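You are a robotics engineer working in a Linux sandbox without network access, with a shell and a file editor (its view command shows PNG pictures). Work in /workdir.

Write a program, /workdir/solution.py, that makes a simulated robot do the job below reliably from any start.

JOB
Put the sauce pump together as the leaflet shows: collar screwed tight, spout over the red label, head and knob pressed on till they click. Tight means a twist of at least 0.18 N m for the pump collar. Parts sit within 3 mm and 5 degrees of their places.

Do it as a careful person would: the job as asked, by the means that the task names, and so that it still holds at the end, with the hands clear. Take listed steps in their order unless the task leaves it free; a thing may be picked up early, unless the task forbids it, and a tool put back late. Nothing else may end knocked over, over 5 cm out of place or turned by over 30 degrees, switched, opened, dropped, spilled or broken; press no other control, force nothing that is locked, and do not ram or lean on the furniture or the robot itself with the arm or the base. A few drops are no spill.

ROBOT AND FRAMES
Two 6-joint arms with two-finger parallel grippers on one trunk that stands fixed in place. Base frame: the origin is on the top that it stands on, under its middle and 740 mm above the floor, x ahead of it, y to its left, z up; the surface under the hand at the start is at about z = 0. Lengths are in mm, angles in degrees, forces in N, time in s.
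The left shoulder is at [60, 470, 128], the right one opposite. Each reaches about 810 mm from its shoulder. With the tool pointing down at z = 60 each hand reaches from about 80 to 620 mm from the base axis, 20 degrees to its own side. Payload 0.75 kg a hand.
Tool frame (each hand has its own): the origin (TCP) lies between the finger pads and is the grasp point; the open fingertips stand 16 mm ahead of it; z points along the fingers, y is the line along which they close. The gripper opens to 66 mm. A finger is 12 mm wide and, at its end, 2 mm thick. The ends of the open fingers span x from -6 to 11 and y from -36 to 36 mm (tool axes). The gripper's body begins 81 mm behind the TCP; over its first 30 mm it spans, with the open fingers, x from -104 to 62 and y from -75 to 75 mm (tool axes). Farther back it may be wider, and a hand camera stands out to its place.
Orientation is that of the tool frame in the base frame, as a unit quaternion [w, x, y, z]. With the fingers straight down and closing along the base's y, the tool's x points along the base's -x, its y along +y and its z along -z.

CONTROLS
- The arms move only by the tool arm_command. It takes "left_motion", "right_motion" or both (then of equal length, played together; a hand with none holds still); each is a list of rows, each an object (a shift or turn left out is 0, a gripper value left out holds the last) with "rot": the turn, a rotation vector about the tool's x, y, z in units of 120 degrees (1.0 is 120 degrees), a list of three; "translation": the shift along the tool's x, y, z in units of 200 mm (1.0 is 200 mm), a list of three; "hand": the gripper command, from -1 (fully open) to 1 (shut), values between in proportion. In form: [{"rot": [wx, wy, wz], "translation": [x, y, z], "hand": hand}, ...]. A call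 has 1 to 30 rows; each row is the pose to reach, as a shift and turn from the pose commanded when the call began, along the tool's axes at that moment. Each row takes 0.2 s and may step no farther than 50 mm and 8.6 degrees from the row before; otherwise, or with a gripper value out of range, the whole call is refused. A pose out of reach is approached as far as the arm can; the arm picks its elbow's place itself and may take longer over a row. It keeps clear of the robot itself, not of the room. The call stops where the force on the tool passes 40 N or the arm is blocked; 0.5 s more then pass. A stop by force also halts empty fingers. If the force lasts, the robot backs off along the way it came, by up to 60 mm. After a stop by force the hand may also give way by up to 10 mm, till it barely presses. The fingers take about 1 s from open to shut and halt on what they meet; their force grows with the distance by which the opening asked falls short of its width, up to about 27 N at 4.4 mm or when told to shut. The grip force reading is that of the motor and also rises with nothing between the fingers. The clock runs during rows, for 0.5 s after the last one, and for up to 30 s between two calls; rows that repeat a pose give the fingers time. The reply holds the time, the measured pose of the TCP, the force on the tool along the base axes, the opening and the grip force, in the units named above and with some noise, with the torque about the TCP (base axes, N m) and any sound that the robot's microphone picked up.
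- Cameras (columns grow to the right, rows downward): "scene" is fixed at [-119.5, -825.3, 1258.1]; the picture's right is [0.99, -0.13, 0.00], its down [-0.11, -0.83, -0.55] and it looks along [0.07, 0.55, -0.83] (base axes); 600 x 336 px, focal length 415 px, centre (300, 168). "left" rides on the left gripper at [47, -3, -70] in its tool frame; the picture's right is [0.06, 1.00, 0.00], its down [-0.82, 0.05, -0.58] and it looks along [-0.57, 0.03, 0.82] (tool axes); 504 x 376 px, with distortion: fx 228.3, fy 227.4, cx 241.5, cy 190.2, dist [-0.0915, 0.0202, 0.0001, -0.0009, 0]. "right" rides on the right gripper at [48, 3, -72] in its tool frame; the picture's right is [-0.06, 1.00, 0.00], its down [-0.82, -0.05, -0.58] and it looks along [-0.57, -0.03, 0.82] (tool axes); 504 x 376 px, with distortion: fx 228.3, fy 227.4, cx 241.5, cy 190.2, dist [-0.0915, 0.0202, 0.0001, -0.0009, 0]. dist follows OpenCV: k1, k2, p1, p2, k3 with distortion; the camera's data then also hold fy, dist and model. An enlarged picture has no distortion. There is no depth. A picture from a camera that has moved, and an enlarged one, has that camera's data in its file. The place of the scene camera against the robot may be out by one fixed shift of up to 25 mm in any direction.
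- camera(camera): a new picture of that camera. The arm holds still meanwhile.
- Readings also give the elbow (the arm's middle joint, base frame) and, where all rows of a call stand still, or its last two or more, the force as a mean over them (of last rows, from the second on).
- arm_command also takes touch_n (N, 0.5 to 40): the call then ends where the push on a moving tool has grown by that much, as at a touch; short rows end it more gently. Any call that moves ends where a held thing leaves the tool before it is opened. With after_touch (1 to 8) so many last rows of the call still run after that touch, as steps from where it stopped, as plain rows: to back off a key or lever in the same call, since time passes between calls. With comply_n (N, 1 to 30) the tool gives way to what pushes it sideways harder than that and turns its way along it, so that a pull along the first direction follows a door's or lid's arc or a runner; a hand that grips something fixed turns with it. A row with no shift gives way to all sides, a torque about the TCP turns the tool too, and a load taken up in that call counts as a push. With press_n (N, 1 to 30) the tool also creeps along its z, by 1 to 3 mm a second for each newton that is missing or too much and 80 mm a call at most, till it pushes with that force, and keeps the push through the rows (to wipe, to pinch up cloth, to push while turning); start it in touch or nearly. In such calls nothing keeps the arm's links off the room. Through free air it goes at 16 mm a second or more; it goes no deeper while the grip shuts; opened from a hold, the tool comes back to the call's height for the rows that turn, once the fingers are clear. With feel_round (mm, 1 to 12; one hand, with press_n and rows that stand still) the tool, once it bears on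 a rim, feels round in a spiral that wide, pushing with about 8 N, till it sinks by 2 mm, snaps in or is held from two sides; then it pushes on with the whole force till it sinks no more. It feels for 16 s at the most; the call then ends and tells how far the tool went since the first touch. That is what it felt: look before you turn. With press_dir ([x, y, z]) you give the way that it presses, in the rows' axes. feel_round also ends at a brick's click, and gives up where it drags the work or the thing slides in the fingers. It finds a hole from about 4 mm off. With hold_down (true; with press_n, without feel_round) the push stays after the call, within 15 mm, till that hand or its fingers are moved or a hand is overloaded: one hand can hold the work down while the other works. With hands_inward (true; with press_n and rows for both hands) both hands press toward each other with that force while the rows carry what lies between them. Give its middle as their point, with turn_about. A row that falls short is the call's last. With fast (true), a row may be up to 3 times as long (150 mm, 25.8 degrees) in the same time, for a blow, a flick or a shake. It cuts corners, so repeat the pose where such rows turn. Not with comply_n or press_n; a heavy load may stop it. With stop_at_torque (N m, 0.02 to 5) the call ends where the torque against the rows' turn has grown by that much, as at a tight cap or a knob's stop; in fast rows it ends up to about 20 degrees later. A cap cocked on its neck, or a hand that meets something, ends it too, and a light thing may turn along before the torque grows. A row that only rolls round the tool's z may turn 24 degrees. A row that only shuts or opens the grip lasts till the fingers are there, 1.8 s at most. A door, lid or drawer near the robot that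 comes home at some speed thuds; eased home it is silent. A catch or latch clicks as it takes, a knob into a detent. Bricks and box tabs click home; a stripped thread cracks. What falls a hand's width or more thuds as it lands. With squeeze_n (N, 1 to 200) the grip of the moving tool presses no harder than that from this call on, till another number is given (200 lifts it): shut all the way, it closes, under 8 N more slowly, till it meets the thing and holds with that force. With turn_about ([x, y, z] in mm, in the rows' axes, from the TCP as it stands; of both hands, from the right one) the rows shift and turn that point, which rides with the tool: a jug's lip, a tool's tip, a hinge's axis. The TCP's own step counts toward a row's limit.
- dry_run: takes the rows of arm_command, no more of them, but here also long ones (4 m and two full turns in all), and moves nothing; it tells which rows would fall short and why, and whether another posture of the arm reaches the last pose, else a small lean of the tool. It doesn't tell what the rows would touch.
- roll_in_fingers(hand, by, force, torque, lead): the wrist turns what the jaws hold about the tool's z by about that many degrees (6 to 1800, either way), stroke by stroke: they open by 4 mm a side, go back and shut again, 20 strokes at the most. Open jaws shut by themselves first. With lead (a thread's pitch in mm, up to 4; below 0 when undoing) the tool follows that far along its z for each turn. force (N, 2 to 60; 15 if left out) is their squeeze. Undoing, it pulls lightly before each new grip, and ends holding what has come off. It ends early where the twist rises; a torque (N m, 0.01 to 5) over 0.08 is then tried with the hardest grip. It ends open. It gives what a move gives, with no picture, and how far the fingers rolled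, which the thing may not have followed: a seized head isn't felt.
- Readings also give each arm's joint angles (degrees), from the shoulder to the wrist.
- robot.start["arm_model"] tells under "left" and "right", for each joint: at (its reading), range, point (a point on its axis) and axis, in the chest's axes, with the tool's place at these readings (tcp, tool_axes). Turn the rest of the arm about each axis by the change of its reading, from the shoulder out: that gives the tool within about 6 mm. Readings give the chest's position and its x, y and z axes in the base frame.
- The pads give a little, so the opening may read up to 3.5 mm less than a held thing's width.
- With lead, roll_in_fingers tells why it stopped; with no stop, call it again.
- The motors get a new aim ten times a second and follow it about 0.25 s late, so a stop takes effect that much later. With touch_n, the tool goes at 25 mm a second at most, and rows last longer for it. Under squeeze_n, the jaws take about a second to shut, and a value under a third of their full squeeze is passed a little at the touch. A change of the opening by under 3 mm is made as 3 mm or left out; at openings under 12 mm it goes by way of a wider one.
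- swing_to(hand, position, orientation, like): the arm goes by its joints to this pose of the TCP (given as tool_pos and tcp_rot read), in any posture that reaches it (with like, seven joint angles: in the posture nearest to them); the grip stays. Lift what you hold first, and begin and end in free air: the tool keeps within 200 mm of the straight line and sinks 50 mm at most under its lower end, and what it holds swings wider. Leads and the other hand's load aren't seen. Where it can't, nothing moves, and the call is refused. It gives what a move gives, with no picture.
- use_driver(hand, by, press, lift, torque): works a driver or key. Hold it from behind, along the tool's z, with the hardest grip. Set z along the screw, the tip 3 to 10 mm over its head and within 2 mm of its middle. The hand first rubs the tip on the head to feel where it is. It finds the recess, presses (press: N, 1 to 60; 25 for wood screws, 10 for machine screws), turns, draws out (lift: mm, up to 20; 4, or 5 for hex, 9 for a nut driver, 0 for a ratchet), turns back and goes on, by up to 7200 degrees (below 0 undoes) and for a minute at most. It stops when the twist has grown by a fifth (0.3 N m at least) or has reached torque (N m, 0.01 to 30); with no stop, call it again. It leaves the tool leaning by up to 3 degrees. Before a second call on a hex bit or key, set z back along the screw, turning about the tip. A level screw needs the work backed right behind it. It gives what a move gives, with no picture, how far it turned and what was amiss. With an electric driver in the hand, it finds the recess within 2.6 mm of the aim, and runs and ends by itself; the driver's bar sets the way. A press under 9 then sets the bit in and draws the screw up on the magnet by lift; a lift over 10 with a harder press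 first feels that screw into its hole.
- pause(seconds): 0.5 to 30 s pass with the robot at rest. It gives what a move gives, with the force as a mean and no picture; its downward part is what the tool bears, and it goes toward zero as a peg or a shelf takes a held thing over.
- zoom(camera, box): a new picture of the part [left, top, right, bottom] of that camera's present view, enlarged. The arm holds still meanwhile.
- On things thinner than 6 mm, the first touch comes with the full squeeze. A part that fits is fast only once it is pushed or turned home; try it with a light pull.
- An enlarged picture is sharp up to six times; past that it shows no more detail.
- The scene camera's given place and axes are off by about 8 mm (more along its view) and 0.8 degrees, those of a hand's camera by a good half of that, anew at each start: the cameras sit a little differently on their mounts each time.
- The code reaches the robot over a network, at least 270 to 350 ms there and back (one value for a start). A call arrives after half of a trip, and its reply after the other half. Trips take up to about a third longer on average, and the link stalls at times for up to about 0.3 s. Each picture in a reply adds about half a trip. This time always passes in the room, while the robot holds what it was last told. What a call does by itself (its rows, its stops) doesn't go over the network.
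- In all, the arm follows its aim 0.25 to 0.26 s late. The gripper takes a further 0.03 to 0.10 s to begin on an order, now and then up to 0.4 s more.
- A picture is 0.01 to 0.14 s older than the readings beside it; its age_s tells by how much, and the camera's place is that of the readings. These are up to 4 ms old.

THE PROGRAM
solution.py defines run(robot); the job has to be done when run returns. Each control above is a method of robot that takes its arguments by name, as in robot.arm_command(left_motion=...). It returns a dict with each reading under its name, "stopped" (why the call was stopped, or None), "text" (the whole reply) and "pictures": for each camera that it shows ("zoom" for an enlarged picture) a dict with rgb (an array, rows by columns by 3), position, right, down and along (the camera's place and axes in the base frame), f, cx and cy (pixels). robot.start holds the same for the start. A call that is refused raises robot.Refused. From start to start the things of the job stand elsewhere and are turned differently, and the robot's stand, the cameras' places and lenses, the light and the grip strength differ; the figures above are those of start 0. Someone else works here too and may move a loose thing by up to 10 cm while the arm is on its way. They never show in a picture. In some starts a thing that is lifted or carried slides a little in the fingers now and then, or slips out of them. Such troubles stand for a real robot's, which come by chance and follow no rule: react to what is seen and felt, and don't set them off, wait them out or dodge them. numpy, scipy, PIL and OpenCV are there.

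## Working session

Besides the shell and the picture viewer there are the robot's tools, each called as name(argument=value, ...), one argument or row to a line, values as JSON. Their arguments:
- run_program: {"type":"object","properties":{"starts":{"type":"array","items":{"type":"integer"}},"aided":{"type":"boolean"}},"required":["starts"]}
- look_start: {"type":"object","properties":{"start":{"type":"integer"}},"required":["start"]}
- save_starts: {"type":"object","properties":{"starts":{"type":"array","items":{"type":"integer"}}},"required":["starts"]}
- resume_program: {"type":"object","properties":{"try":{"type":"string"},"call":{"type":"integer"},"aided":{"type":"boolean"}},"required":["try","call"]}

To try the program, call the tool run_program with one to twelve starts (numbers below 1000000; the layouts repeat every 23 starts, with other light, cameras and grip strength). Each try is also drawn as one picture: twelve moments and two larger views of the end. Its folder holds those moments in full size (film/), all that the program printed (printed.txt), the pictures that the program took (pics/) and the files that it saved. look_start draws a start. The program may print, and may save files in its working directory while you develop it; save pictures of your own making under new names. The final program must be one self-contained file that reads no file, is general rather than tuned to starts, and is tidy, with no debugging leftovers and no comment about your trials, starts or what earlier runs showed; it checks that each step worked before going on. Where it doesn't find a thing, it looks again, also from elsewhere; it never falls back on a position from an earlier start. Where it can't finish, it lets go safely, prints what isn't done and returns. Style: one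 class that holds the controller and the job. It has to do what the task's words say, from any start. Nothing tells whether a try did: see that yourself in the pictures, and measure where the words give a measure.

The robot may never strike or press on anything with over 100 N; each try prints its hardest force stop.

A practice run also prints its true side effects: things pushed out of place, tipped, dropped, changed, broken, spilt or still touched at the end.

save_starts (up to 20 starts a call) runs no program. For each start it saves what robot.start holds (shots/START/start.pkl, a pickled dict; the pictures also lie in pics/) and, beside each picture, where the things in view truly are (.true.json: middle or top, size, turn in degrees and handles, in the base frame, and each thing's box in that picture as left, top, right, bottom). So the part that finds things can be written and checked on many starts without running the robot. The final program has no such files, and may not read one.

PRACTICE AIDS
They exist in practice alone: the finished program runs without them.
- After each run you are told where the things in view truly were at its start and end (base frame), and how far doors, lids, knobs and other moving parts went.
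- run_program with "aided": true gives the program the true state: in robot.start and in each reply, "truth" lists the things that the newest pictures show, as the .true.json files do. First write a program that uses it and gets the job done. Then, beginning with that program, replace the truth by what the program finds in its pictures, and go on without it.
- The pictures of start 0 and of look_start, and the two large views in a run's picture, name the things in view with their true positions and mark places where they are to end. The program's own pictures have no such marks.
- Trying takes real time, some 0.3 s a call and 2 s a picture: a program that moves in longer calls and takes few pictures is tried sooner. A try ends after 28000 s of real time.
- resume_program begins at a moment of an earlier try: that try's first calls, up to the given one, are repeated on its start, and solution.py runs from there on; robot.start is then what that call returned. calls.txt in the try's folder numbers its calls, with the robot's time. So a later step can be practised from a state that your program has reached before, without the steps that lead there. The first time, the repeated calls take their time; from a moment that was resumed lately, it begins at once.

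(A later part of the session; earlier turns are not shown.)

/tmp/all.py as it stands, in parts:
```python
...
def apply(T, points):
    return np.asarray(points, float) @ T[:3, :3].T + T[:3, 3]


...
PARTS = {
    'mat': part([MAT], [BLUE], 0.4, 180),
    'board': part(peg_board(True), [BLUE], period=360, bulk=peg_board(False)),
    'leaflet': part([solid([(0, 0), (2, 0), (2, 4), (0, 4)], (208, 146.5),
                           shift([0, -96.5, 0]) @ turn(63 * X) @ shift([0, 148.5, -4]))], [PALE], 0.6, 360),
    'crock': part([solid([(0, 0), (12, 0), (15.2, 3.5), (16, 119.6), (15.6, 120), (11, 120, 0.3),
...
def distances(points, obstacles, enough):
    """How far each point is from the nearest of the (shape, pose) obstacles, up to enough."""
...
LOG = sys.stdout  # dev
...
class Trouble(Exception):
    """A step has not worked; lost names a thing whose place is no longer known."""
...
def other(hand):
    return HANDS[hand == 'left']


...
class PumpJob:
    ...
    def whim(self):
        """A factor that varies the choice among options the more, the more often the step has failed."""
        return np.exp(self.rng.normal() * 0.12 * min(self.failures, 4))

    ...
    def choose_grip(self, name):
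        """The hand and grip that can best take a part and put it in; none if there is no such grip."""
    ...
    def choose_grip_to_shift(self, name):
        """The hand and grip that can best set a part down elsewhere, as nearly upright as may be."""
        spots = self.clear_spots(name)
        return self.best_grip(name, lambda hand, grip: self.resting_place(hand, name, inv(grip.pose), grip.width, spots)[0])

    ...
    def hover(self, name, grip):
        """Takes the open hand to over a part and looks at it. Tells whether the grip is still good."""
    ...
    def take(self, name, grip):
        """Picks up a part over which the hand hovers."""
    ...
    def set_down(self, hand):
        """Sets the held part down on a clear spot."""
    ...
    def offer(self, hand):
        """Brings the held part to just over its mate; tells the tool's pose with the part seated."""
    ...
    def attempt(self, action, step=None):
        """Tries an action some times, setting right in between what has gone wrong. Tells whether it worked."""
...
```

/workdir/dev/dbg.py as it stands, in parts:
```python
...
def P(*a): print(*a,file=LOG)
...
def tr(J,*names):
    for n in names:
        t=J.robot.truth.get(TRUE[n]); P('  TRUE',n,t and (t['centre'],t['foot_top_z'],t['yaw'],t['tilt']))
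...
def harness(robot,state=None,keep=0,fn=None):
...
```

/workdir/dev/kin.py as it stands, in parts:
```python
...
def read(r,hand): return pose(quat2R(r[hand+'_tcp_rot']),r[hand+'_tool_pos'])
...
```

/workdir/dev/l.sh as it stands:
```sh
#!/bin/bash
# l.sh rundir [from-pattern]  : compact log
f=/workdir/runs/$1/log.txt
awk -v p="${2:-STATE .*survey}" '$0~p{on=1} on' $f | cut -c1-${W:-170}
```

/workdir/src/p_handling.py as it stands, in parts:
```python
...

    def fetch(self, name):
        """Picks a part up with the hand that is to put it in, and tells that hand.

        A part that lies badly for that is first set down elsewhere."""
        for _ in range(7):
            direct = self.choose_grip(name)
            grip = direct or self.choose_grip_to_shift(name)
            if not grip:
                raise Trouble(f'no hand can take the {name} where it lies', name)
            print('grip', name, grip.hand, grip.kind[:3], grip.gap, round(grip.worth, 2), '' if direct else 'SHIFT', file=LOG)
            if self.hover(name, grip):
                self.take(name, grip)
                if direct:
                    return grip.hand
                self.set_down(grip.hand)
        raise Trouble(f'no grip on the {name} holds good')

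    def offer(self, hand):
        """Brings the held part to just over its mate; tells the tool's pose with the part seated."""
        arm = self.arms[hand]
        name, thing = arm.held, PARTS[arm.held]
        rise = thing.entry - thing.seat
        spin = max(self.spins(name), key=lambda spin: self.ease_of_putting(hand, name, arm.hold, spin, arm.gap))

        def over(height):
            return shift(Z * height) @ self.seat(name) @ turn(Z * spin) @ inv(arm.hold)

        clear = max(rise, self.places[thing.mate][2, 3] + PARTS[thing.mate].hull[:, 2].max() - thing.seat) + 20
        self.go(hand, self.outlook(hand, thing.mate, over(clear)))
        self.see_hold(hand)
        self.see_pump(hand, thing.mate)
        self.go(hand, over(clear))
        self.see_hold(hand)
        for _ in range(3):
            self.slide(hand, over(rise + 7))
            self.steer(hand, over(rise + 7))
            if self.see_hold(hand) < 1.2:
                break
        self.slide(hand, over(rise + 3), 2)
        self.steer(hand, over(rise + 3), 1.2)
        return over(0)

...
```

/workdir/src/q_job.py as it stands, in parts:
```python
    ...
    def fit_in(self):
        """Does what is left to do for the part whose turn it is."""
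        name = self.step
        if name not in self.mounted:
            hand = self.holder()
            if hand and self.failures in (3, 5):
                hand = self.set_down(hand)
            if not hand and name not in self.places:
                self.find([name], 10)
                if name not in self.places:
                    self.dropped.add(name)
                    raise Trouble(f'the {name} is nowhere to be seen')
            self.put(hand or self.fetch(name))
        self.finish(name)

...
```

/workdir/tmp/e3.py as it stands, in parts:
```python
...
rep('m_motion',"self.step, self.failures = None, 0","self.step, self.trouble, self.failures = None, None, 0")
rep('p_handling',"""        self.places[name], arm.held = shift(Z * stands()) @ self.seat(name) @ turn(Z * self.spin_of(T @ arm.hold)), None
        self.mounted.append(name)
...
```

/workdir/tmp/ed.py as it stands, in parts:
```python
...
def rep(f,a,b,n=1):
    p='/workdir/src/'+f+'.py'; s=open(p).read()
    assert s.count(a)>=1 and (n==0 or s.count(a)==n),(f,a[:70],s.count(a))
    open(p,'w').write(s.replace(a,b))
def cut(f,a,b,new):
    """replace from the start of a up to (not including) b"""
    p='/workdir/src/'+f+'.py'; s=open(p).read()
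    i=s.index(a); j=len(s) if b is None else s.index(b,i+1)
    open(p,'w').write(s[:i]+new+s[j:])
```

```bash
cd /workdir; cat dev/build.py; cat dev/dbg.py; cat tmp/ed.py; cat tmp/xa.py
```

```text
import glob,sys,re
def source(): return ''.join(open(f).read() for f in sorted(glob.glob('/workdir/src/*.py')))
def final():
    keep=[l for l in source().splitlines() if not re.search(r'file=LOG|# dev$|self\.(note|note2|stage)\(',l)]
    return '\n'.join(keep)+'\n\n\ndef run(robot):\n    PumpJob(robot).run()\n'
if __name__=='__main__':
    if sys.argv[1:]==['final']: s=final()
    else:
        s=source()
        for f in sys.argv[1:]: s+='\n'+open(f).read()
    compile(s,'solution.py','exec'); open('/workdir/solution.py','w').write(s); print(len(s.splitlines()),'lines')
import pickle,time
np.set_printoptions(precision=2,suppress=True,linewidth=170)
TRUE={'crock':'sauce crock','lid':'crock lid','cylinder':'pump cylinder','ball':'valve ball','spring':'pump spring','piston':'pump piston','ring':'portion ring','collar':'pump collar','head':'spout head','knob':'pump knob','board':'blue peg board'}
def P(*a): print(*a,file=LOG)
class Spy:
    def __init__(s,robot): s.r=robot; s.start=robot.start; s.Refused=robot.Refused; s.truth={}; s.note(robot.start); s.last=None; s.n=0
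    def note(s,r):
        if 'truth' in r:
            t=r['truth']; t=t if isinstance(t,list) else t['things']
            s.truth.update({a['name']:a for a in t})
    def __getattr__(s,k):
        def f(**kw):
            s.n+=1; r=getattr(s.r,k)(**kw); s.note(r); s.last=r; return r
        return f
    def pose(s,n):
        t=s.truth.get(TRUE.get(n))
        return t and shift([*t['centre'][:2],t['foot_top_z'][0]])@turn(Z*t['yaw'])
def slim(view): return dict(rgb=view.rgb,f=view.f,cx=view.centre[0]+.5,cy=view.centre[1]+.5,pose=view.pose,camera=view.camera,tool=getattr(view,'tool',None))
import os,glob
def dump_state(J,tag):
    d={k:v for k,v in J.__dict__.items() if k not in('robot','sightings','note','note2','stage','tiles','trouble')}; t=getattr(J,'trouble',None); d['trouble']=t and SimpleNamespace(lost=getattr(t,'lost',None))
    pickle.dump((d,J.robot.truth,J.robot.n),open(f'state_{tag}.pkl','wb')); P('STATE',tag,'call',J.robot.n)
def load_state(robot,path):
    J=PumpJob.__new__(PumpJob); d,truth,n=pickle.load(open(path,'rb')); J.__dict__.update(d); J.robot=robot; robot.truth={**truth,**robot.truth}; robot.n=n; return J
def drawfit(view,shape,T,col=(0,255,0),im=None):
    im=view.rgb[...,::-1].copy() if im is None else im
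    e=edges_seen(view,shape,T,pitch=7)
    for p,a in zip(e.pixels,e.along): cv2.line(im,tuple(((p-a)*16).astype(int)),tuple(((p+a)*16).astype(int)),col,1,cv2.LINE_AA,4)
    return im
def watch(J):
    os.makedirs('fits',exist_ok=True); k=[0]
    def note(name,fit,T):
        k[0]+=1; v=fit.view; im=drawfit(v,PARTS[name].shape,fit.pose); tag=f'{J.robot.n:04d}_{k[0]:03d}_{name}'
        cv2.putText(im,f'{tag} {fit.score:.2f}',(4,18),0,0.6,(0,255,255),2); cv2.imwrite(f'fits/{tag}.jpg',im)
        t=J.robot.truth.get(TRUE.get(name)); m=apply(fit.pose,PARTS[name].middle)
        P('  fit',J.robot.n,name,v.camera,'%.2f/%.2f'%(fit.score,fit.belief),fit.count,'moved',np.r_[m-apply(T,PARTS[name].middle),gap_between(T,fit.pose)[3:]].round(1),'tilt %.1f'%angle_between(Z,fit.pose[:3,2]),*(('vs truth',(m-t['centre']).round(1),t['tilt']) if t else ()))
        if getattr(J,'keep',0): pickle.dump((dict(slim(v),gap=J.arms[v.camera].gap if v.camera in HANDS else 0),name,T,fit.pose,J.poses(),t),open(f'fits/{tag}.pkl','wb'))
    J.note=note; J.note2=lambda hand,T,tag: st(J,hand,T,tag)
def tr(J,*names):
    for n in names:
        t=J.robot.truth.get(TRUE[n]); P('  TRUE',n,t and (t['centre'],t['foot_top_z'],t['yaw'],t['tilt']))
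def st(J,hand,T=None,tag=''):
    t=J.robot.truth
    if tag[:1]=='a' and 'pump collar' in t: tag+=' rel %d crock %d z %d'%(wrap(t['pump collar']['yaw']-t['crock lid']['yaw']),t['sauce crock']['yaw'],t['pump collar']['foot_top_z'][0])
    r=J.reply; P('  st',tag,J.robot.n,'lag',gap_between(T,J.tool(hand)).round(1) if T is not None else '', 'F',r.get(hand+'_mean force') or r[hand+'_ft_force'],'M',r[hand+'_wrist_torque'],'gap',r[hand+'_finger_gap'],r['stopped'] or '',[l for l in r['text'].splitlines() if 'sound' in l.lower() or 'heard' in l.lower()])


def harness(robot,state=None,keep=0,fn=None):
    import traceback
    robot=Spy(robot); J=load_state(robot,state) if state else PumpJob(robot); watch(J); J.keep=keep
    if state: J.trouble=getattr(J,'trouble',None); J.dropped=getattr(J,'dropped',set()); J.take_in(dict(robot.start,text='')) if 'left_tool_pos' in robot.start else 0
    def stage(tag):
        P('cpu %.0f mem %d'%(time.process_time(),__import__('resource').getrusage(0).ru_maxrss>>10)); dump_state(J,f'{robot.n}_{tag}')
        if tag in TRUE: tr(J,tag,'crock')
        if tag=='survey' and robot.truth:
            off=J.places['crock'][:3,3]-robot.pose('crock')[:3,3]; P('off',off,'yaw',wrap(heading(J.places['crock'][:3,0])-robot.truth[TRUE['crock']]['yaw']))
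            for n in ('board',*STEPS):
                t=robot.truth.get(TRUE[n])
                if t: P('  ERR',n,t['centre'],t['tilt'],(apply(J.places[n],PARTS[n].middle)-t['centre']-off).round(1) if n in J.places else None, round(angle_between(Z,J.places[n][:3,2])) if n in J.places else '')
    J.stage=stage
    def resume(J):
        first=0 if J.step is None else STEPS.index(J.step)+('trouble' not in state)
        for name in STEPS[first:]:
            if not J.attempt(J.fit_in,name): break
        J.attempt(J.clear_away)
    try: (fn or (resume if state else PumpJob.run))(J); P('END')
    except Exception: P('CRASH',traceback.format_exc()[-1500:]); dump_state(J,'crash')
import sys
def rep(f,a,b,n=1):
    p='/workdir/src/'+f+'.py'; s=open(p).read()
    assert s.count(a)>=1 and (n==0 or s.count(a)==n),(f,a[:70],s.count(a))
    open(p,'w').write(s.replace(a,b))
def cut(f,a,b,new):
    """replace from the start of a up to (not including) b"""
    p='/workdir/src/'+f+'.py'; s=open(p).read()
    i=s.index(a); j=len(s) if b is None else s.index(b,i+1)
    open(p,'w').write(s[:i]+new+s[j:])
def run(robot): harness(robot,keep=1)
```

```bash
cd /workdir; cat src/n_looking.py
```

```text
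    # ------------------------------------------------------------ looking

    def eye(self, camera, q, errors=None):
        """Where a camera truly is, that of a hand when its joints read q."""
        if camera == 'scene':
            return nudged(camera_pose(self.lenses[camera]), self.scene_error if errors is None else errors)
        arm = self.arms[camera]
        return true_pose(arm, q, arm.errors if errors is None else errors) @ arm.mount

    def view_of(self, camera, picture):
        q = self.arms[camera].q if camera in HANDS else None
        view = make_view(picture, self.eye(camera, q))
        view.camera, view.q = camera, q
        if camera in HANDS:
            view.tool = self.tool(camera)
            view.screens = [(fingers(self.arms[camera].gap), view.tool)]
        return view

    def look(self, camera, points=None, margin=15):
        """A view from a camera: the whole, or enlarged round these points if it can show them."""
        if points is None:
            return self.view_of(camera, self.robot.camera(camera=camera)['pictures'][camera])
        lens = self.lenses[camera]
        local = apply(inv(self.eye(camera, camera in HANDS and self.arms[camera].q)), points)
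        flat = local[:, :2] / np.maximum(local[:, 2:], 10)
        square = np.minimum((flat ** 2).sum(1, keepdims=True), 2)
        flat = flat * np.polyval([*lens.get('dist', [0, 0])[1::-1], 1], square)
        size = np.array(lens['rgb'].shape[1::-1])
        half = lens['f'] * (np.ptp(flat, axis=0) / 2 + margin / max(local[:, 2].min(), 10))
        half = size * np.clip((half / size).max(), 1 / 12, 1 / 2)
        middle = lens['f'] * (flat.min(0) + flat.max(0)) / 2 + [lens['cx'], lens['cy']]
        middle = np.clip(middle, half, size - half)
        box = np.r_[middle - half, middle + half].tolist()
        return self.view_of(camera, self.robot.zoom(camera=camera, box=box)['pictures']['zoom'])

    def vantage(self, hand, point, distance, facing, lean, roll=0):
        """The tool's pose that has the point this far from its camera, clear of the fingers."""
        ahead = self.arms[hand].mount[:3, 3] + distance * apply(turn(-20 * Y), Z)
        return tool_pose(point, facing, lean, roll) @ shift(-ahead)

    def screens(self, *but):
        return [([piece for piece in PARTS[name].shape if piece is not MAT], T)
                for name, T in self.poses().items() if name not in but]

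    def examine(self, camera, name, T, spread, wide=None, ignoring=()):
        """Fits a part, thought to be near T, to an enlarged picture; farther off only if that is clearly better."""
        thing = PARTS[name]
        view = self.look(camera, apply(T, thing.hull), 10 + 2 * norm(spread[0]))
        view.screens = view.screens + self.screens(name, *ignoring) + [(ROBOT[:2], np.eye(4))]
        fits = []
        for phase, (steps, handicap) in itertools.product(
                thing.phases, ((spread, 0), (3 * spread if wide is None else wide, 0.06))):
            fit = fit_pose(view, thing.shape, T @ turn(Z * phase), steps)
            inner = body_points(view, thing, fit.pose)
            fit.view, fit.pose, fit.score = view, fit.pose @ turn(-Z * phase), fit.seen - handicap
            fit.belief = fit.score * looks_like(view, thing, inner) if fit.count > 30 and len(inner) > 8 else 0
            fits.append(fit)
        fit = max(fits, key=lambda fit: fit.score)
        self.note(name, fit, T)
        return fit

    def examine_loose(self, camera, name, T, doubt):
        """Examines a part that rests about so far from T: level, or else propped on something."""
        thing = PARTS[name]
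        middle = shift(apply(T, thing.middle))
        tall = thing.middle[2] * T[2, 2] > 25
        tilts = np.array([0.4, 0.4, doubt]) * (name != 'ball')
        lean = 4 if tall else min(30, 600 / thing.radius)
        fit = self.examine(camera, name, T, spread_in(middle, [doubt, doubt, 0.8], tilts, T),
                           spread_in(middle, [2 * doubt, 2 * doubt, 3], tilts * [lean, lean, 2], T))
        high, ray = self.height_over_floor(name, fit.pose), fit.pose[:3, 3] - fit.view.pose[:3, 3]
        if camera == 'scene' or thing.shiny and abs(high) < 6:
            fit.pose = shift(-ray * np.clip(high, -12, 12) / ray[2]) @ fit.pose
        if name == 'spring' and camera in HANDS and abs(T[2, 2]) < 0.5:
            fit.belief *= 1.35  # its wire stands out less from the table and its own shadow when it lies
        return fit

    def outlook_from(self, hand, tool, *ignoring):
        """What a hand's camera would have before it with the tool at that pose, without the picture."""
        arm, lens = self.arms[hand], self.lenses[hand]
        screens = [(fingers(arm.gap), tool), (ROBOT[:2], np.eye(4))] + self.screens(arm.held, *ignoring)
        if arm.held:
            screens.append((PARTS[arm.held].shape, tool @ arm.hold))
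        return SimpleNamespace(pose=tool @ arm.mount, f=lens['f'], centre=np.array([lens['cx'], lens['cy']]),
                               size=np.array(lens['rgb'].shape[1::-1]), screens=screens)

    def shown(self, hand, tool, name, axes=2):
        """How well, along its worst of so many base axes, a hand's camera would place a part from there."""
        edges = edges_seen(self.outlook_from(hand, tool, name), PARTS[name].shape, self.places[name])
        slopes = np.einsum('ni,nij->nj', edges.normals, edges.motion)[:, :axes]
        return abs(np.linalg.eigvalsh(slopes.T * np.maximum(edges.weights, 0) @ slopes)[0]) ** 0.25

    def stand_off(self, point, distance, worth, leans=(-20, 0, 20, 40)):
        """Takes the hand that is best for it to look at a point; worth rates a hand and its pose."""
        options = []
        for hand, lean, facing in itertools.product(HANDS, leans, range(0, 360, 30)):
            T = self.vantage(hand, point, distance, facing, lean)
            ease = self.ease(hand, [T])
            if ease > 0.3 and self.free(hand, T, self.obstacles(), OPENING, 25) == 1:
                way = np.abs(readings_for(self.arms[hand], T) - self.arms[hand].q) @ [1, 1, 1, 0.3, 0.3, 0.3]
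                options.append((worth(hand, T) * ease ** 0.2 / (1 + way / 600) * self.whim(), hand, T))
        for _, hand, T in sorted(options, key=lambda option: -option[0]):
            if self.reaches(hand, T):
                self.go(hand, T)
                self.set_gap(hand, OPENING)
                return hand
        return self.stand_off(point, distance + 60, worth) if distance < 400 else None

    def look_closely(self, name, *also, axes=2, leans=(-20, 0, 20, 40)):
        """Takes a hand to where its camera shows a part, and maybe some others, well."""
        thing = PARTS[name]
        point = apply(self.places[name], thing.middle)
        point[2] = max(point[2], PARTS['cylinder'].entry) if name in self.mounted and name != 'lid' else point[2]
        hand = self.stand_off(point, 135 + thing.radius, lambda hand, T: self.shown(hand, T, name, axes) * np.prod(
            [self.shown(hand, T, other_name) ** 0.5 for other_name in also]), leans)
        if not hand:
            raise Trouble(f'no hand can look at the {name}')
        return hand

    # ------------------------------------------------------------ finding the parts

    def floor(self, points, name=None):
        """The height at which a part would rest at these points: on the table, a board, a peg or the lid."""
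        heights = np.zeros(len(points))
        for base in {'board', 'mat', 'lid'} & {*BASES, *self.mounted} & {*self.places}:
            top = PARTS[base].shape[0]
            under = within(top, apply(inv(self.places[base]), points) * [1, 1, 0] + Z * (top.low + 1))
            heights[under] = np.maximum(heights[under], self.places[base][2, 3] + top.profile[:, 1].max())
        for perch in apply(self.places['board'], PERCHES) if name == 'ball' else ():
            heights[norm((points - perch)[:, :2], axis=1) < 11] = perch[2]
        return heights

    def height_over_floor(self, name, T):
        points = apply(T, PARTS[name].middle * [[1, 1, 0]] if name == 'ball' else PARTS[name].hull)
        return (points[:, 2] - self.floor(points, name)).min()

    def known_bodies(self, view, but):
        """Clouds of points for the robot and all that is known to stand on the table and boards."""
        clouds = [apply(T, piece.points) for shape, T in [(ROBOT, np.eye(4)), *self.screens(but)]
                  for piece in shape]
        star = np.vstack([np.eye(3), -np.eye(3)])
        for hand, arm in self.arms.items():
            links = arm_balls(arm, arm.q)
            for balls in (links[:-2], links[-2:], moved_balls(self.tool(hand), hand_balls(arm.gap)))[:2 + (hand != view.camera)]:
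                clouds.append((balls[:, None, :3] + balls[:, None, 3:] * star).reshape(-1, 3))
        return clouds

    def sift(self, view, name, middle, half):
        """The best guesses, with their scores, for each way that a part may rest in a square of the table."""
        thing = PARTS[name]
        grain = norm(middle - view.pose[:3, 3]) / view.f
        explain(view, self.known_bodies(view, name), grain)
        guesses = []
        for rest in thing.rests + thing.fallen * (name in self.dropped):
            period = thing.period if abs(rest[2, 2]) > 0.9 else 360
            step = max(2.5 * grain, thing.radius / (9 if period else 20))
            steps = np.arange(-half, half + step, step)
            spots = middle + np.array(np.meshgrid(steps, steps, 0)).reshape(3, -1).T
            spots[:, 2] = self.floor(spots, name) * (name in STEPS)
            centres = spots + apply(rest, thing.middle)
            free = on_table(spots) & in_frame(view, project(view, centres))
            free &= (view.calm[cells_of(view, centres)] < 0.5 * thing.radius + 4) | (spots[:, 2] > BOARD)
            free[free] = distances(centres[free], self.obstacles(name, 'board'), 6) > 5
            if free.any():
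                yaws = np.linspace(0, period, int(np.radians(period) * thing.radius / 2 / step) + 1, endpoint=False)
                found = [guess for yaw in yaws for guess in scan(view, thing, shift(middle) @ turn(Z * yaw) @ rest,
                                                                 spots[free] - middle, step, period / len(yaws) / 2)]
                middles = [apply(T, thing.middle) for _, T in found]
                guesses += [found[k] for k in distinct([score for score, _ in found], middles, thing.radius, 3)]
        view.nearness.clear()
        return guesses

    def square_view(self, camera, middle, half):
        """An enlarged view of a square of the table."""
        top = self.floor(middle + half * np.array(list(itertools.product((-1, 0, 1), (-1, 0, 1), [0])))).max() + 60
        view = self.look(camera, middle + list(itertools.product((-half, half), (-half, half), (0, top))), half / 4)
        view.square = middle, half
        return view

    def pick_out(self, name, views, tries=3):
        """Fits of the best guesses at a part in these views of squares that are worth a closer look, best first."""
        guesses = [(score - 0.12 * (norm(T[:2, 3] - self.last_place(name)[:2]) / 500) ** 2, T)
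                   for view in views for score, T in self.sift(view, name, *view.square)]
        fits = []
        for score, T in sorted(guesses, key=lambda guess: -guess[0])[:tries]:
            if score > 0.2 * PARTS[name].shiny and not any(fit.belief > CERTAIN for fit in fits):
                fits.append(self.examine_loose(views[0].camera, name, T, 3))
        return sorted((fit for fit in fits if fit.belief > 0.28), key=lambda fit: -fit.belief)[:3]

    def last_place(self, name):
        return self.last_seen.get(name, self.places['board' if name in ON_BOARD else 'crock'][:3, 3]) * [1, 1, 0]

    def can_rest(self, name, T):
        """Whether a loose part can be at T: on what is under it, and where nothing else is."""
        points = apply(T, PARTS[name].inside)
        taken = any(norm((points.mean(0) - apply(P, PARTS[n].inside.mean(0)))[:2]) < 14
                    for n, P in self.places.items() if n in STEPS[1:] and n != name)
        return (abs(self.height_over_floor(name, T)) < 14 and not taken
                and distances(points, self.obstacles(name, 'board', 'mat'), 5).min() > -4)

    def confirm(self, name, T):
        """Whether a hand's camera shows the part near T. If so, its place is noted."""
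        if not self.can_rest(name, T):
            return False
        self.places[name] = T
        try:
            hand = self.look_closely(name, axes=3, leans=(0, 20, 40))
        except Trouble:
            return False
        finally:
            del self.places[name]
        fits = [self.examine_loose(hand, name, T, 4)]
        if fits[0].belief < CERTAIN:
            fits += self.pick_out(name, [self.square_view(hand, apply(T, PARTS[name].middle) * [1, 1, 0], 35)], 2)
        fit = max(fits, key=lambda fit: fit.belief * self.can_rest(name, fit.pose))
        if fit.belief > FOUND and self.can_rest(name, fit.pose):
            self.places[name] = fit.pose
        return name in self.places

    def find_from_afar(self, names):
        """Looks for parts with the scene camera, and with a hand's where that leaves a doubt.

        Tells for each of the table's spots how well a part could have been overlooked there."""
        for hand in HANDS:
            self.rest(hand)
        views = [self.square_view('scene', middle, TILE / 2) for middle in TILES]
        doubtful = {}
        for name in names:
            doubtful[name] = self.pick_out(name, views, 8)
            for fit in doubtful[name][:self.failures < 2]:
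                plain = name not in SINKING or fit.pose[2, 2] > 0.5
                if fit.belief > CERTAIN and plain and self.can_rest(name, fit.pose):
                    self.places[name] = doubtful.pop(name)[0].pose
        for name, fits in doubtful.items():
            any(self.confirm(name, fit.pose) for fit in fits)
        odds = np.full(len(SPOTS), 0.1)
        for view in views:
            middle, half = view.square
            grain = norm(middle - view.pose[:3, 3]) / view.f
            explain(view, self.known_bodies(view, None), grain)
            odd = cv2.GaussianBlur((texture_of(view, middle) & view.unknown).astype(np.float32), (0, 0), 6 / grain)
            shown = (np.abs(SPOTS - middle).max(1) <= half) & in_frame(view, project(view, SPOTS))
            cells = cells_of(view, SPOTS[shown] + 12 * Z)
            odds[shown] = 0.004 + cv2.dilate(odd, np.ones((int(20 / grain),) * 2))[cells] ** 2 + 0.1 * ~view.unknown[cells]
        return odds

    def find(self, names, looks=10):
        """Looks all over the table for these parts: from afar, then with the hands where the odds are best."""
        def missing(wanted=names):
            return [name for name in SEARCH_ORDER if name in wanted and name not in self.poses()]

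        def in_sight(hand, tool):
            view = self.outlook_from(hand, tool)
            return unhidden(view, spots[square], view.screens)

        odds = self.find_from_afar(missing(STEPS))
        spots = SPOTS + np.outer(self.floor(SPOTS) + 12, Z)
        odds *= distances(spots, self.obstacles('board'), 5) > 0
        odds *= ~within(PARTS['crock'].shape[0], apply(inv(self.places['crock']), spots * [1, 1, 0] + 3 * Z)) | (spots[:, 2] > 100)
        squares = cdist(SPOTS, SPOTS, 'chebyshev') <= 60
        for _ in range(looks):
            if not missing():
                break
            chances = odds * sum(1 / (1 + (norm(SPOTS - self.last_place(name), axis=1) / 150) ** 3) for name in missing())
            best = np.argmax(squares @ chances)
            square = squares[best]
            hand = self.stand_off(spots[best], 240, lambda hand, T: 1e-9 + chances[square] @ in_sight(hand, T) * (2 - T[2, 2]))
            odds[square] *= np.where(in_sight(hand, self.tool(hand)), 0.05, 0.4) if hand else 0
            print('look', SPOTS[best], hand, missing(), file=LOG)
            if hand:
                view = self.square_view(hand, SPOTS[best], 70)
                for name, fits in [(name, self.pick_out(name, [view])) for name in missing()]:
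                    any(self.confirm(name, fit.pose) for fit in fits if fit.belief > SURE)

    def find_bases_again(self):
        """Looks for the boards and the pump round where they stood."""
        for hand in HANDS:
            self.rest(hand)
        for name in ('board', 'mat', 'lid' if self.mounted else 'crock'):
            T, belief, step = self.places[name], FOUND, np.zeros(6)
            for yaw, x, y in itertools.product((0, -45, 45, 90), (0, -65, 65), (0, -65, 65)):
                if belief <= (FOUND if yaw else CERTAIN):
                    fit = self.examine('scene', name, nudged(T, np.array([x, y, 0, 0, 0, yaw])),
                                       spread_of([20, 20, 0.5], [0.3, 0.3, 8]), ignoring=STEPS)
                    if fit.belief * min(1, fit.count / 150) > belief:
                        belief, step = fit.belief * min(1, fit.count / 150), gap_between(T, fit.pose) * [1, 1, 0, 0, 0, 1]
            if norm(step) > 6:
                print('MOVED', name, step, file=LOG)
                self.note_move(name, step)

    def note_move(self, name, step):
        """Notes that a board or the pump has moved; what was on a board has to be looked for again."""
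        T = self.places[name]
        if name in ('crock', 'lid'):
            self.move_pump(step, T[:3, 3])
            if abs(step[5]) > 30:
                self.find_label([])
        else:
            self.places[name] = nudged(T, step)
            for loose in {*STEPS} & {*self.places} - {*self.mounted}:
                if norm((self.places[loose] - T)[:2, 3]) < PARTS[name].radius:
                    self.forget(loose)

    def overview(self):
        """The scene camera's whole view with the known things marked, and how busy the rest is at the table's spots."""
        view = self.look('scene')
        grain = norm(self.places['crock'][:3, 3] - view.pose[:3, 3]) / view.f
        explain(view, self.known_bodies(view, None), grain)
        busy = cv2.GaussianBlur((view.calm == 0).astype(np.float32), (0, 0), 12 / grain)
        return view, busy[cells_of(view, SPOTS + 10 * Z)] * in_frame(view, project(view, SPOTS + 10 * Z))

    def find_label(self, views):
        """Turns the crock's axes so that its red label is on the side of -y."""
        spots = np.array([(x, -56.5, z) for x in range(-30, 31, 6) for z in range(30, 95, 6)], float)
        views = views + [self.look('scene', apply(self.places['crock'], PARTS['crock'].hull))]
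        for attempt in range(3):
            sides = [self.places['crock'] @ turn(Z * yaw) for yaw in (0, 180)]
            reds = [max([0] + [np.mean(in_frame(view, project(view, apply(T, spots)))
                                       * (colours_of(view)[cells_of(view, apply(T, spots))] == RED))
                               for view in views if unit(apply(inv(T), view.pose[:3, 3]) - spots[0])[1] < -0.15])
                    for T in sides]
            print('label', np.round(reds, 2), file=LOG)
            if max(reds) > 0.15 + 2 * min(reds):
                self.places['crock'] = sides[np.argmax(reds)]
                return
            T = sides[attempt % 2]
            hand = self.stand_off(apply(T, spots.mean(0)), 250, lambda hand, P: 1 + P[:3, 2] @ T[:3, 1])
            views = views + [self.look(hand or 'scene')]
        raise Trouble('the red label is not to be seen')

    # ------------------------------------------------------------ calibration

    def find_base(self, view, name):
        """Finds one of the big things in a view of the scene camera, and tells its fit."""
        guesses = [guess for middle in TILES - 110 * X * (name == 'leaflet')
                   for guess in self.sift(view, name, middle, TILE / 2)
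                   if all(norm((guess[1] - T)[:2, 3]) > 120 for n, T in self.places.items() if n in BASES and n != name)]
        fits = []
        for _, T in sorted(guesses, key=lambda guess: -guess[0])[:10]:
            if len(fits) < 3 or max(fit.belief for fit in fits) < 0.7:
                fits.append(self.examine('scene', name, T, spread_of(9, [1, 1, 4])))
        print(name, np.round([f.belief for f in fits], 2), file=LOG)
        fit = max(fits, key=lambda fit: fit.belief)
        if fit.belief < FOUND:
            raise Trouble(f'the {name} is nowhere to be seen')
        self.places[name] = grounded(fit)
        return fit

    def survey_postures(self, hand, count=8):
        """Postures, as unlike as may be, from which the hand's camera sees the boards or the crock."""
        arm, rng, options = self.arms[hand], np.random.default_rng(0), []
        obstacles = self.obstacles()
        for name in BASES * 150:
            point = self.places[name][:3, 3]
            facing, lean, roll = rng.uniform([-70, -20, -150], [70, 40, 150])
            T = self.vantage(hand, point, rng.uniform(300, 430), heading(point - arm.shoulder) + facing, lean, roll)
            q = joints_for(arm, T)
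            if (joint_margin(q) > 8 and 190 < T[2, 3] < 350 and -5 < q[0] * arm.side * np.sign(-arm.shoulder[1]) < 150
                    and self.room(hand, q, obstacles, enough=60) > 55):
                options.append(q)
        chosen = options[:1]
        scaled = np.array(options) / np.std(options, axis=0)
        while len(chosen) < count:
            chosen.append(options[cdist(scaled, chosen / np.std(options, axis=0)).min(1).argmax()])
        return sorted(chosen, key=lambda q: q[5])

    def adjust(self, sightings):
        """Finds the errors of the arms and the scene camera that best agree with these sightings."""
        sizes = np.r_[ARM_ERRORS, ARM_ERRORS, SCENE_ERRORS, [50, 50, 5] * len(BASES)]
        views = {id(view): view for view, _, _ in sightings}
        terms = []
        for view, name, fit in sightings:
            shake = spread_of(0.3, 0.07, fit.pose[:3, 3] - view.pose[:3, 3]) * (1 if view.camera in HANDS else 0.3)
            terms.append((id(view), name, inv(view.pose) @ fit.pose,
                          inv(np.linalg.cholesky(fit.cover + shake @ shake.T))))

        def unpack(p):
            *errors, moves = np.split(p * sizes, np.cumsum([len(ARM_ERRORS)] * 2 + [6]))
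            return (dict(zip((*HANDS, 'scene'), errors)),
                    {name: nudged(self.places[name], np.array([x, y, 0, 0, 0, yaw]))
                     for name, (x, y, yaw) in zip(BASES, moves.reshape(-1, 3))})

        @functools.lru_cache(maxsize=500)
        def eye(key, errors):
            return self.eye(views[key].camera, views[key].q, np.array(errors))

        def misfits(p):
            errors, places = unpack(p)
            return np.concatenate([p] + [
                weigh @ gap_between(eye(key, tuple(errors[views[key].camera])) @ local, places[name])
                for key, name, local, weigh in terms])

        p = np.zeros(len(sizes))
        for scale in (30, 2):
            p = least_squares(misfits, p, loss='cauchy', f_scale=scale, max_nfev=6).x
        print('adjust', np.round(norm(misfits(p)[len(p):].reshape(-1, 6), axis=1), 1), '\n', np.round(p, 1), file=LOG)
        errors, places = unpack(p)
        self.scene_error = errors['scene']
        for hand, arm in self.arms.items():
            arm.errors = errors[hand]
        self.places.update(places)

    def calibrate(self):
        """Learns where the cameras truly sit and how far the arms are from their readings."""
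        for hand, arm in self.arms.items():
            view = self.look(hand)
            view.pose, view.screens = arm.mount, []
            arm.mount = inv(fit_pose(view, fingers(arm.gap), np.eye(4), spread_of(5, 0.5)).pose) @ arm.mount
            self.travel(hand, HOME)
        scene, views = self.look('scene'), []
        from_afar = [(fit.view, name, fit) for name in BASES for fit in [self.find_base(scene, name)]]
        leaflet = self.find_base(scene, 'leaflet')
        for hand in HANDS:
            for q in self.survey_postures(hand):
                self.travel(hand, q)
                views.append(self.look(hand))
            self.travel(hand, HOME)
        for shifts, turns in ((14, 3.5), (3, 0.7)):
            sightings = list(from_afar)
            for view in views:
                view.pose = self.eye(view.camera, view.q)
                sightings += self.sight_bases(view, shifts, turns)
            self.adjust(sightings)
        self.places['leaflet'] = grounded(leaflet, self.eye('scene', None) @ inv(leaflet.view.pose))
        return views

    def sight_bases(self, view, shifts, turns):
        """Fits the boards and the crock to a hand's view: first all as one, then each by itself."""
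        eye, arm = view.pose[:3, 3], self.arms[view.camera]
        screens = [(fingers(arm.gap), view.pose @ inv(arm.mount)), (ROBOT[:2], np.eye(4))]
        view.screens = screens
        T = shift(on_level(view, view.centre, 0))
        near = [name for name in BASES if norm(self.places[name][:3, 3] - eye) < 650]
        if not near:
            return []
        whole = [piece for name in near for piece in placed(PARTS[name].shape, inv(T) @ self.places[name])]
        spread = spread_of(shifts, turns, T[:3, 3] - eye)
        guess = search_pose(view, whole, search_pose(view, whole, T, spread), spread * 0.3)
        moved = refine_pose([view], whole, T, spread * 5, guess, (4, 4, 3, 3)).pose @ inv(T)
        sightings = []
        for name in near:
            view.screens = screens + [(PARTS[n].shape, moved @ self.places[n]) for n in near if n != name]
            fit = refine_pose([view], PARTS[name].shape, moved @ self.places[name], spread_of(15, 5), reaches=(3, 2, 2))
            if fit.seen > 0.4 and fit.count > 40:
                sightings.append((view, name, fit))
        print(view.camera, [(n, round(float(f.seen), 2), f.count) for _, n, f in sightings], file=LOG)
        view.maps, view.nearness = {}, {}
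        return sightings
```

```bash
cd /workdir; cp -r src tmp/src_ctx9; cat > tmp/e1.py <<'E'
exec(open('tmp/ed.py').read())
cut('p_handling','    def fetch(self, name):','    def offer(self, hand):','''    def neighbour(self, name):
        """The loose part that lies so near another that it may be in the way; if there is none, that other."""
        hull = apply(self.places[name], PARTS[name].hull)
        gaps = {loose: distances(hull, [(PARTS[loose].shape, self.places[loose])], 60).min() * self.whim()
                for loose in STEPS if loose in self.places and loose not in (name, *self.mounted)}
        return min((loose for loose in gaps if gaps[loose] < 35), key=gaps.get, default=name)

    def fetch(self, wanted):
        """Picks a part up with the hand that is to put it in, and tells that hand.

        A part that lies badly for that, or else a neighbour that is in the way, is first set down elsewhere."""
        for _ in range(7):
            name, direct = wanted, self.choose_grip(wanted)
            grip = direct or self.choose_grip_to_shift(name)
            if not grip and self.failures:
                name = self.neighbour(wanted)
                grip = self.choose_grip_to_shift(name)
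            if not grip:
                raise Trouble(f'no hand can take the {wanted} where it lies', wanted)
            print('grip', name, grip.hand, grip.kind[:3], grip.gap, round(grip.worth, 2), '' if direct else 'SHIFT', file=LOG)
            if self.hover(name, grip):
                self.take(name, grip)
                if direct:
                    return grip.hand
                self.set_down(grip.hand)
        raise Trouble(f'no grip on the {wanted} holds good')

''')
rep('q_job',"            if hand and self.failures in (3, 5):","            if hand and (self.arms[hand].held != name or self.failures in (3, 5)):")
E
python3 tmp/e1.py
cat > tmp/xr.py <<'E'
def two(J):
    for name in ('ball',):
        if not J.attempt(J.fit_in,name): break
    g=J.choose_grip('head'); P('head grip',g and (g.kind,g.worth)); tr(J,'head')
    if g: J.hover('head',g); tr(J,'head')
    J.attempt(J.clear_away)
def run(robot): harness(robot,state='/workdir/runs/041_start127/state_232_cylinder.pkl',keep=0,fn=two)
E
python3 dev/build.py dev/dbg.py tmp/xr.py
```

```text
2248 lines
```

resume_program(
  try="041_start127",
  call=232,
  aided=true,
)

```text
start 127: the program ran to its end; ended at 642 s after 95 calls; force stops 0; side effects: none; picture: runs/042_start127/film.png
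truly, at the start (base frame, mm): sauce crock middle [185.0, 7.0, 60.0], turned 45.0 degrees; crock lid middle [-132.0, -192.0, 23.0], turned 10.0 degrees; pump cylinder middle [364.0, 10.0, 17.0], turned -133.0 degrees; valve ball middle [360.0, 158.0, 16.0], turned -148.0 degrees; pump spring middle [375.0, 318.0, 31.0], turned -34.0 degrees; pump piston middle [63.0, 108.0, 43.0], turned -158.0 degrees; portion ring middle [239.0, 144.0, 15.0], turned 43.0 degrees; pump collar middle [117.0, -321.0, 13.0], turned 27.0 degrees; spout head middle [346.0, 190.0, 28.0], turned 43.0 degrees; pump knob middle [272.0, -155.0, 9.0], turned -118.0 degrees; blue peg board middle [284.0, 186.0, 27.0], turned 43.0 degrees; glass cloth middle [397.0, 453.0, 24.0], its own corners [[373.0, 357.0, 13.0], [314.0, 478.0, 1.0], [406.0, 472.0, 58.0], [549.0, 420.0, 2.0]], 25% lying open
truly, at the end (base frame, mm): sauce crock middle [185.0, 7.0, 60.0], turned 45.0 degrees; crock lid middle [185.0, 7.0, 127.0], turned 45.0 degrees; pump cylinder middle [185.0, 6.0, 87.0], turned 30.0 degrees; valve ball middle [185.0, 6.0, 42.0], turned 15.0 degrees; pump spring middle [375.0, 318.0, 31.0], turned -34.0 degrees; pump piston middle [63.0, 108.0, 43.0], turned -158.0 degrees; portion ring middle [238.0, 144.0, 15.0], turned 43.0 degrees; pump collar middle [117.0, -321.0, 13.0], turned 27.0 degrees; spout head middle [399.0, 1.0, 20.0], turned 1.0 degrees; pump knob middle [272.0, -155.0, 9.0], turned -118.0 degrees; glass cloth middle [397.0, 453.0, 24.0], its own corners [[373.0, 357.0, 13.0], [314.0, 478.0, 1.0], [406.0, 472.0, 58.0], [549.0, 420.0, 2.0]], 25% lying open; blue peg board middle [283.0, 187.0, 27.0], turned 43.0 degrees
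```

```bash
cd /workdir; W=170 dev/l.sh 042_start127 | grep -v -E "steer|st h" | cut -c1-150 | head -60; python3 dev/build.py final; python3 -m pyflakes solution.py 2>&1 | head; awk 'length>120' solution.py | wc -l;  awk 'length>130' solution.py | wc -l
```

```text
2146 lines
python3.13: No module named pyflakes
20
3
```

```bash
cd /workdir; cat runs/042_start127/log.txt | grep -v -E "steer|st h" | cut -c1-150 | head -60; cat dev/l.sh
```

```text
TROUBLE no hand can take the ball where it lies 
cpu 7 mem 109
STATE 232_trouble call 232
  fit 237 board scene 0.74/0.74 469 moved [-0.1  0.3 -0.  -0.  -0.1 -0.1] tilt 0.1 vs truth [ 5.2 -2.1 -0. ] 0
  fit 238 mat scene 0.90/0.90 272 moved [-0.8 -0.4  0.2  0.1 -0.1 -0. ] tilt 0.1
  fit 239 lid scene 0.67/0.67 376 moved [-0.1 -0.1  0.1  0.   0.2 -0. ] tilt 0.2 vs truth [ 3.4 -1.5 -0.4] 0
  fit 258 ball scene 0.29/0.20 40 moved [0.4 1.9 0.1 0.  0.  0. ] tilt 0.0 vs truth [ 61.8 271.   -8.4] 33
  fit 259 ball scene 0.62/0.62 43 moved [-0.6  2.4  0.1  0.   0.   0. ] tilt 0.0 vs truth [ 4.6 -3.5 -0.4] 33
grip head left (0, 18, 0) 48 0.95 SHIFT
  fit 265 head left 0.64/0.64 228 moved [-1.3  0.5 -0.2  0.1  0.1 -0.3] tilt 0.1 vs truth [ 4.2 -2.3 -0.5] 0
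  fit 267 head left 0.67/0.67 246 moved [-0.1  0.3  0.1  0.1  0.1  0.2] tilt 0.2 vs truth [ 4.  -2.  -0.4] 0
at grip [-1.26  0.06 -0.15  0.22  0.2   0.15]
gap 26.5 28 32.8
  fit 272 head left 0.66/0.66 191 moved [ 0.1 -0.2  1.2 -0.2 -1.  -0.6] tilt 0.6 vs truth [ 4.  -2.7  1.1] 0
set down head [400.    30.85   0.  ] 1.0 0.9511692174801879
  fit 276 head left 0.61/0.61 189 moved [-0.1  0.2  0.5 -0.4 -0.3  0.1] tilt 0.7 vs truth [ 2.9 -3.6  2.3] 1
grip ball left (0, 11.5, 0) 35 1.07 
  fit 287 ball left 0.59/0.59 112 moved [-2.5  1.4  0.3  0.   0.   0. ] tilt 0.0 vs truth [ 4.  -2.1 -0.2] 44
  fit 289 ball left 0.57/0.57 144 moved [ 0.3 -0.1  0.8  0.   0.   0. ] tilt 0.0 vs truth [ 4.3 -2.2  0.3] 44
at grip [-0.6  -0.99  0.81 -0.07 -0.11 -0.02]
gap 13.3 15 33.1
  fit 294 ball left 0.37/0.37 156 moved [ 0.2  0.5  1.7  0.   0.  -0. ] tilt 0.2 vs truth [ 4.5 -2.   1.4] 44
  fit 297 ball left 0.42/0.42 157 moved [-0.   0.1  0.1 -0.   0.   0. ] tilt 0.1 vs truth [1.8 1.6 1.5] 44
  fit 298 cylinder left 0.87/0.87 131 moved [-0.5  2.   0.3  0.   0.   0. ] tilt 0.0 vs truth [3.  1.6 0.3] 0
  fit 302 ball left 0.42/0.42 157 moved [ 0.   0.  -0.1 -0.  -0.   0. ] tilt 0.1 vs truth [3.1 0.3 1.5] 44
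  fit 306 ball left 0.43/0.43 156 moved [ 0.  -0.  -0.1 -0.   0.   0. ] tilt 0.2 vs truth [2.8 0.7 0.8] 44
  fit 309 ball left 0.42/0.42 156 moved [-0.  0.  0. -0. -0.  0.] tilt 0.1 vs truth [ 2.6 -0.1  0.9] 44
  fit 317 cylinder left 0.98/0.98 136 moved [ 0.7 -1.2  0.1 -0.  -0.  -0. ] tilt 0.0 vs truth [3.7 0.3 0.1] 0
  fit 318 ball left 0.28/0.09 96 moved [ 1.   0.8  2.9  0.   0.  -0. ] tilt 0.0 vs truth [4.7 1.1 2.9] 113
cpu 21 mem 300
STATE 318_ball call 318
  TRUE ball ([185.0, 6.0, 42.0], [29.0, 54.0], 15.0, 113)
  TRUE crock ([185.0, 7.0, 60.0], [0.0, 120.0], 45.0, 0)
head grip ((0, 18, 0, 90), np.float64(0.9284863178765602))
  TRUE head ([399.0, 1.0, 20.0], [0.0, 39.0], 1.0, 0)
  fit 325 head left 0.58/0.58 125 moved [ 2.5 -2.4 -0.  -0.  -0.   0.5] tilt 0.0 vs truth [ 3.5 -3.4 -0.4] 0
  TRUE head ([399.0, 1.0, 20.0], [0.0, 39.0], 1.0, 0)
cpu 22 mem 300
STATE 327_clear_away call 327
END
#!/bin/bash
# l.sh rundir [from-pattern]  : compact log
f=/workdir/runs/$1/log.txt
awk -v p="${2:-STATE .*survey}" '$0~p{on=1} on' $f | cut -c1-${W:-170}
```

```bash
cd /workdir; cat > dev/lint.py <<'E'
import ast,re,sys,builtins,collections
s=open('/workdir/solution.py').read(); t=ast.parse(s)
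loads=collections.Counter(n.id for n in ast.walk(t) if isinstance(n,ast.Name) and isinstance(n.ctx,ast.Load))
attrs=collections.Counter(n.attr for n in ast.walk(t) if isinstance(n,ast.Attribute) and isinstance(n.ctx,ast.Load))
defined=set(dir(builtins))
for n in ast.walk(t):
    if isinstance(n,ast.Name) and isinstance(n.ctx,ast.Store): defined.add(n.id)
    if isinstance(n,(ast.FunctionDef,ast.ClassDef)): defined.add(n.name)
    if isinstance(n,ast.arg): defined.add(n.arg)
    if isinstance(n,ast.alias): defined.add((n.asname or n.name).split('.')[0])
    if isinstance(n,ast.ExceptHandler) and n.name: defined.add(n.name)
print('undefined',[k for k in loads if k not in defined])
for n in t.body:
    names=[n.name] if isinstance(n,(ast.FunctionDef,ast.ClassDef)) else [(a.asname or a.name) for a in n.names] if isinstance(n,(ast.Import,ast.ImportFrom)) else [m.id for m in ast.walk(n) if isinstance(m,ast.Name) and isinstance(m.ctx,ast.Store)]
    for k in names:
        if not loads[k] and k!='run': print('unused top',k)
for c in t.body:
    if isinstance(c,ast.ClassDef):
        print('class',c.name)
        for f in c.body:
            if isinstance(f,ast.FunctionDef) and not attrs[f.name] and not f.name.startswith('__'): print('unused method',f.name)
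for f in ast.walk(t):
    if isinstance(f,ast.FunctionDef):
        L={n.id for n in ast.walk(f) if isinstance(n,ast.Name) and isinstance(n.ctx,ast.Load)}
        S={n.id for n in ast.walk(f) if isinstance(n,ast.Name) and isinstance(n.ctx,ast.Store)}|{a.arg for a in ast.walk(f.args) if isinstance(a,ast.arg)}
        if S-L-{'_'}: print('unused in',f.name,S-L-{'_'})
st={n.attr for n in ast.walk(t) if isinstance(n,ast.Attribute) and isinstance(n.ctx,ast.Store)}
print('attrs never read',[a for a in st if not attrs[a]])
for i,l in enumerate(s.splitlines(),1):
    if len(l)>120: print(i,len(l),l.strip()[:140])
    if re.search(r'\bprint\(|open\(|truth',l): print('>>',i,l.strip())
E
python3 dev/lint.py; sed -n 1,30p solution.py
```

```text
undefined []
class Trouble
class PumpJob
attrs never read ['lost']
329 126 return [MAT] + [solid([(hollow * inner, BOARD), (outer, BOARD, 0.3), (outer, height, 0.5), (hollow * inner, height, 0.5)],
359 123 phases=(0, 90, 180, 270), shiny=True, mate='cylinder', entry=151, safe=132, seat=59, loose=108, push=0),
850 133 TILES = [np.array([x, y, 0.0]) for x in range(-220, 500, TILE) for y in range(-440, 500, TILE) if -760 < x - y < 760 and y - x < 500]
1039 125 yield [np.clip(start + (goal - start) * share + rng.normal(size=6) * size - [0, 10, 0, 0, 0, 0], LOWEST, HIGHEST)
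1266 129 for balls in (links[:-2], links[-2:], moved_balls(self.tool(hand), hand_balls(arm.gap)))[:2 + (hand != view.camera)]:
1366 123 odds[shown] = 0.004 + cv2.dilate(odd, np.ones((int(20 / grain),) * 2))[cells] ** 2 + 0.1 * ~view.unknown[cells]
1381 131 odds *= ~within(PARTS['crock'].shape[0], apply(inv(self.places['crock']), spots * [1, 1, 0] + 3 * Z)) | (spots[:, 2] > 100)
1386 122 chances = odds * sum(1 / (1 + (norm(SPOTS - self.last_place(name), axis=1) / 150) ** 3) for name in missing())
1389 127 hand = self.stand_off(spots[best], 240, lambda hand, T: 1e-9 + chances[square] @ in_sight(hand, T) * (2 - T[2, 2]))
1407 122 belief, step = fit.belief * min(1, fit.count / 150), gap_between(T, fit.pose) * [1, 1, 0, 0, 0, 1]
1456 121 if all(norm((guess[1] - T)[:2, 3]) > 120 for n, T in self.places.items() if n in BASES and n != name)]
1637 129 promise = (1 - min(slant, 120) / 200) * down ** 0.15 * 0.9 ** rank * (1 - shallow / 15) * (spare / 20) ** 0.3
1650 124 return max(self.ease_of_putting(hand, name, inv(grip.pose), spin, grip.width + 10) for spin in self.spins(name))
1684 124 return self.best_grip(name, lambda hand, grip: self.resting_place(hand, name, inv(grip.pose), grip.width, spots)[0])
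1710 126 if self.ease(hand, [there, T]) > 0.1 and self.free(hand, there, self.obstacles(), None, 14, self.load(hand)) == 1:
1719 128 grips = [turn(Z * np.sign(angle) * a) @ tool_pose(point, facing, lean) @ shift(-PAD) for a in range(0, 360, 15)]
1752 121 self.move_pump(gap_between(top, fit.pose @ inv(T) @ top) * [1, 1, 0, 0, 0, name in ('crock', 'lid')], top[:3, 3])
2006 126 fit = max((self.examine(hand, name, T, spread_in(T, [0.7, 0.7, 2.5], [0.5, 0.5, 2], T), spread_in(T, [3, 3, 6], 5, T))
2007 122 for drop in np.linspace(fall, 0, int(fall / 7 + 1.5)) for T in [shift(-drop * Z) @ self.places[name]]),
2027 132 if self.examine(hand, name, self.places[name], spread_of([0.5, 0.5, 2], 0), ignoring=['lid']).score > GLIMPSE[name]:
>> 2119 print(f'Given up: {self.trouble}.')
>> 2142 print('Not done: ' + ', '.join(to_do) if to_do else 'The pump is put together.')
"""Puts the sauce pump together as its leaflet shows.

Every part is known by its shape. It is found by fitting that shape's edges to the pictures,
picked up, measured again in the fingers, and steered to its seat by the hand's camera.
Lengths are in mm and angles in degrees; a pose is a 4 x 4 matrix in the base frame.
"""
import functools
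import itertools
import re
from types import SimpleNamespace

import cv2
import numpy as np
from numpy.linalg import inv, norm
from scipy.optimize import least_squares
from scipy.spatial import ConvexHull
from scipy.spatial.distance import cdist
from scipy.spatial.transform import Rotation

# ---------------------------------------------------------------- poses

X, Y, Z = np.eye(3)


def unit(v):
    return np.asarray(v, float) / max(norm(v), 1e-9)


def wrap(angle):
    return (angle + 180) % 360 - 180
```

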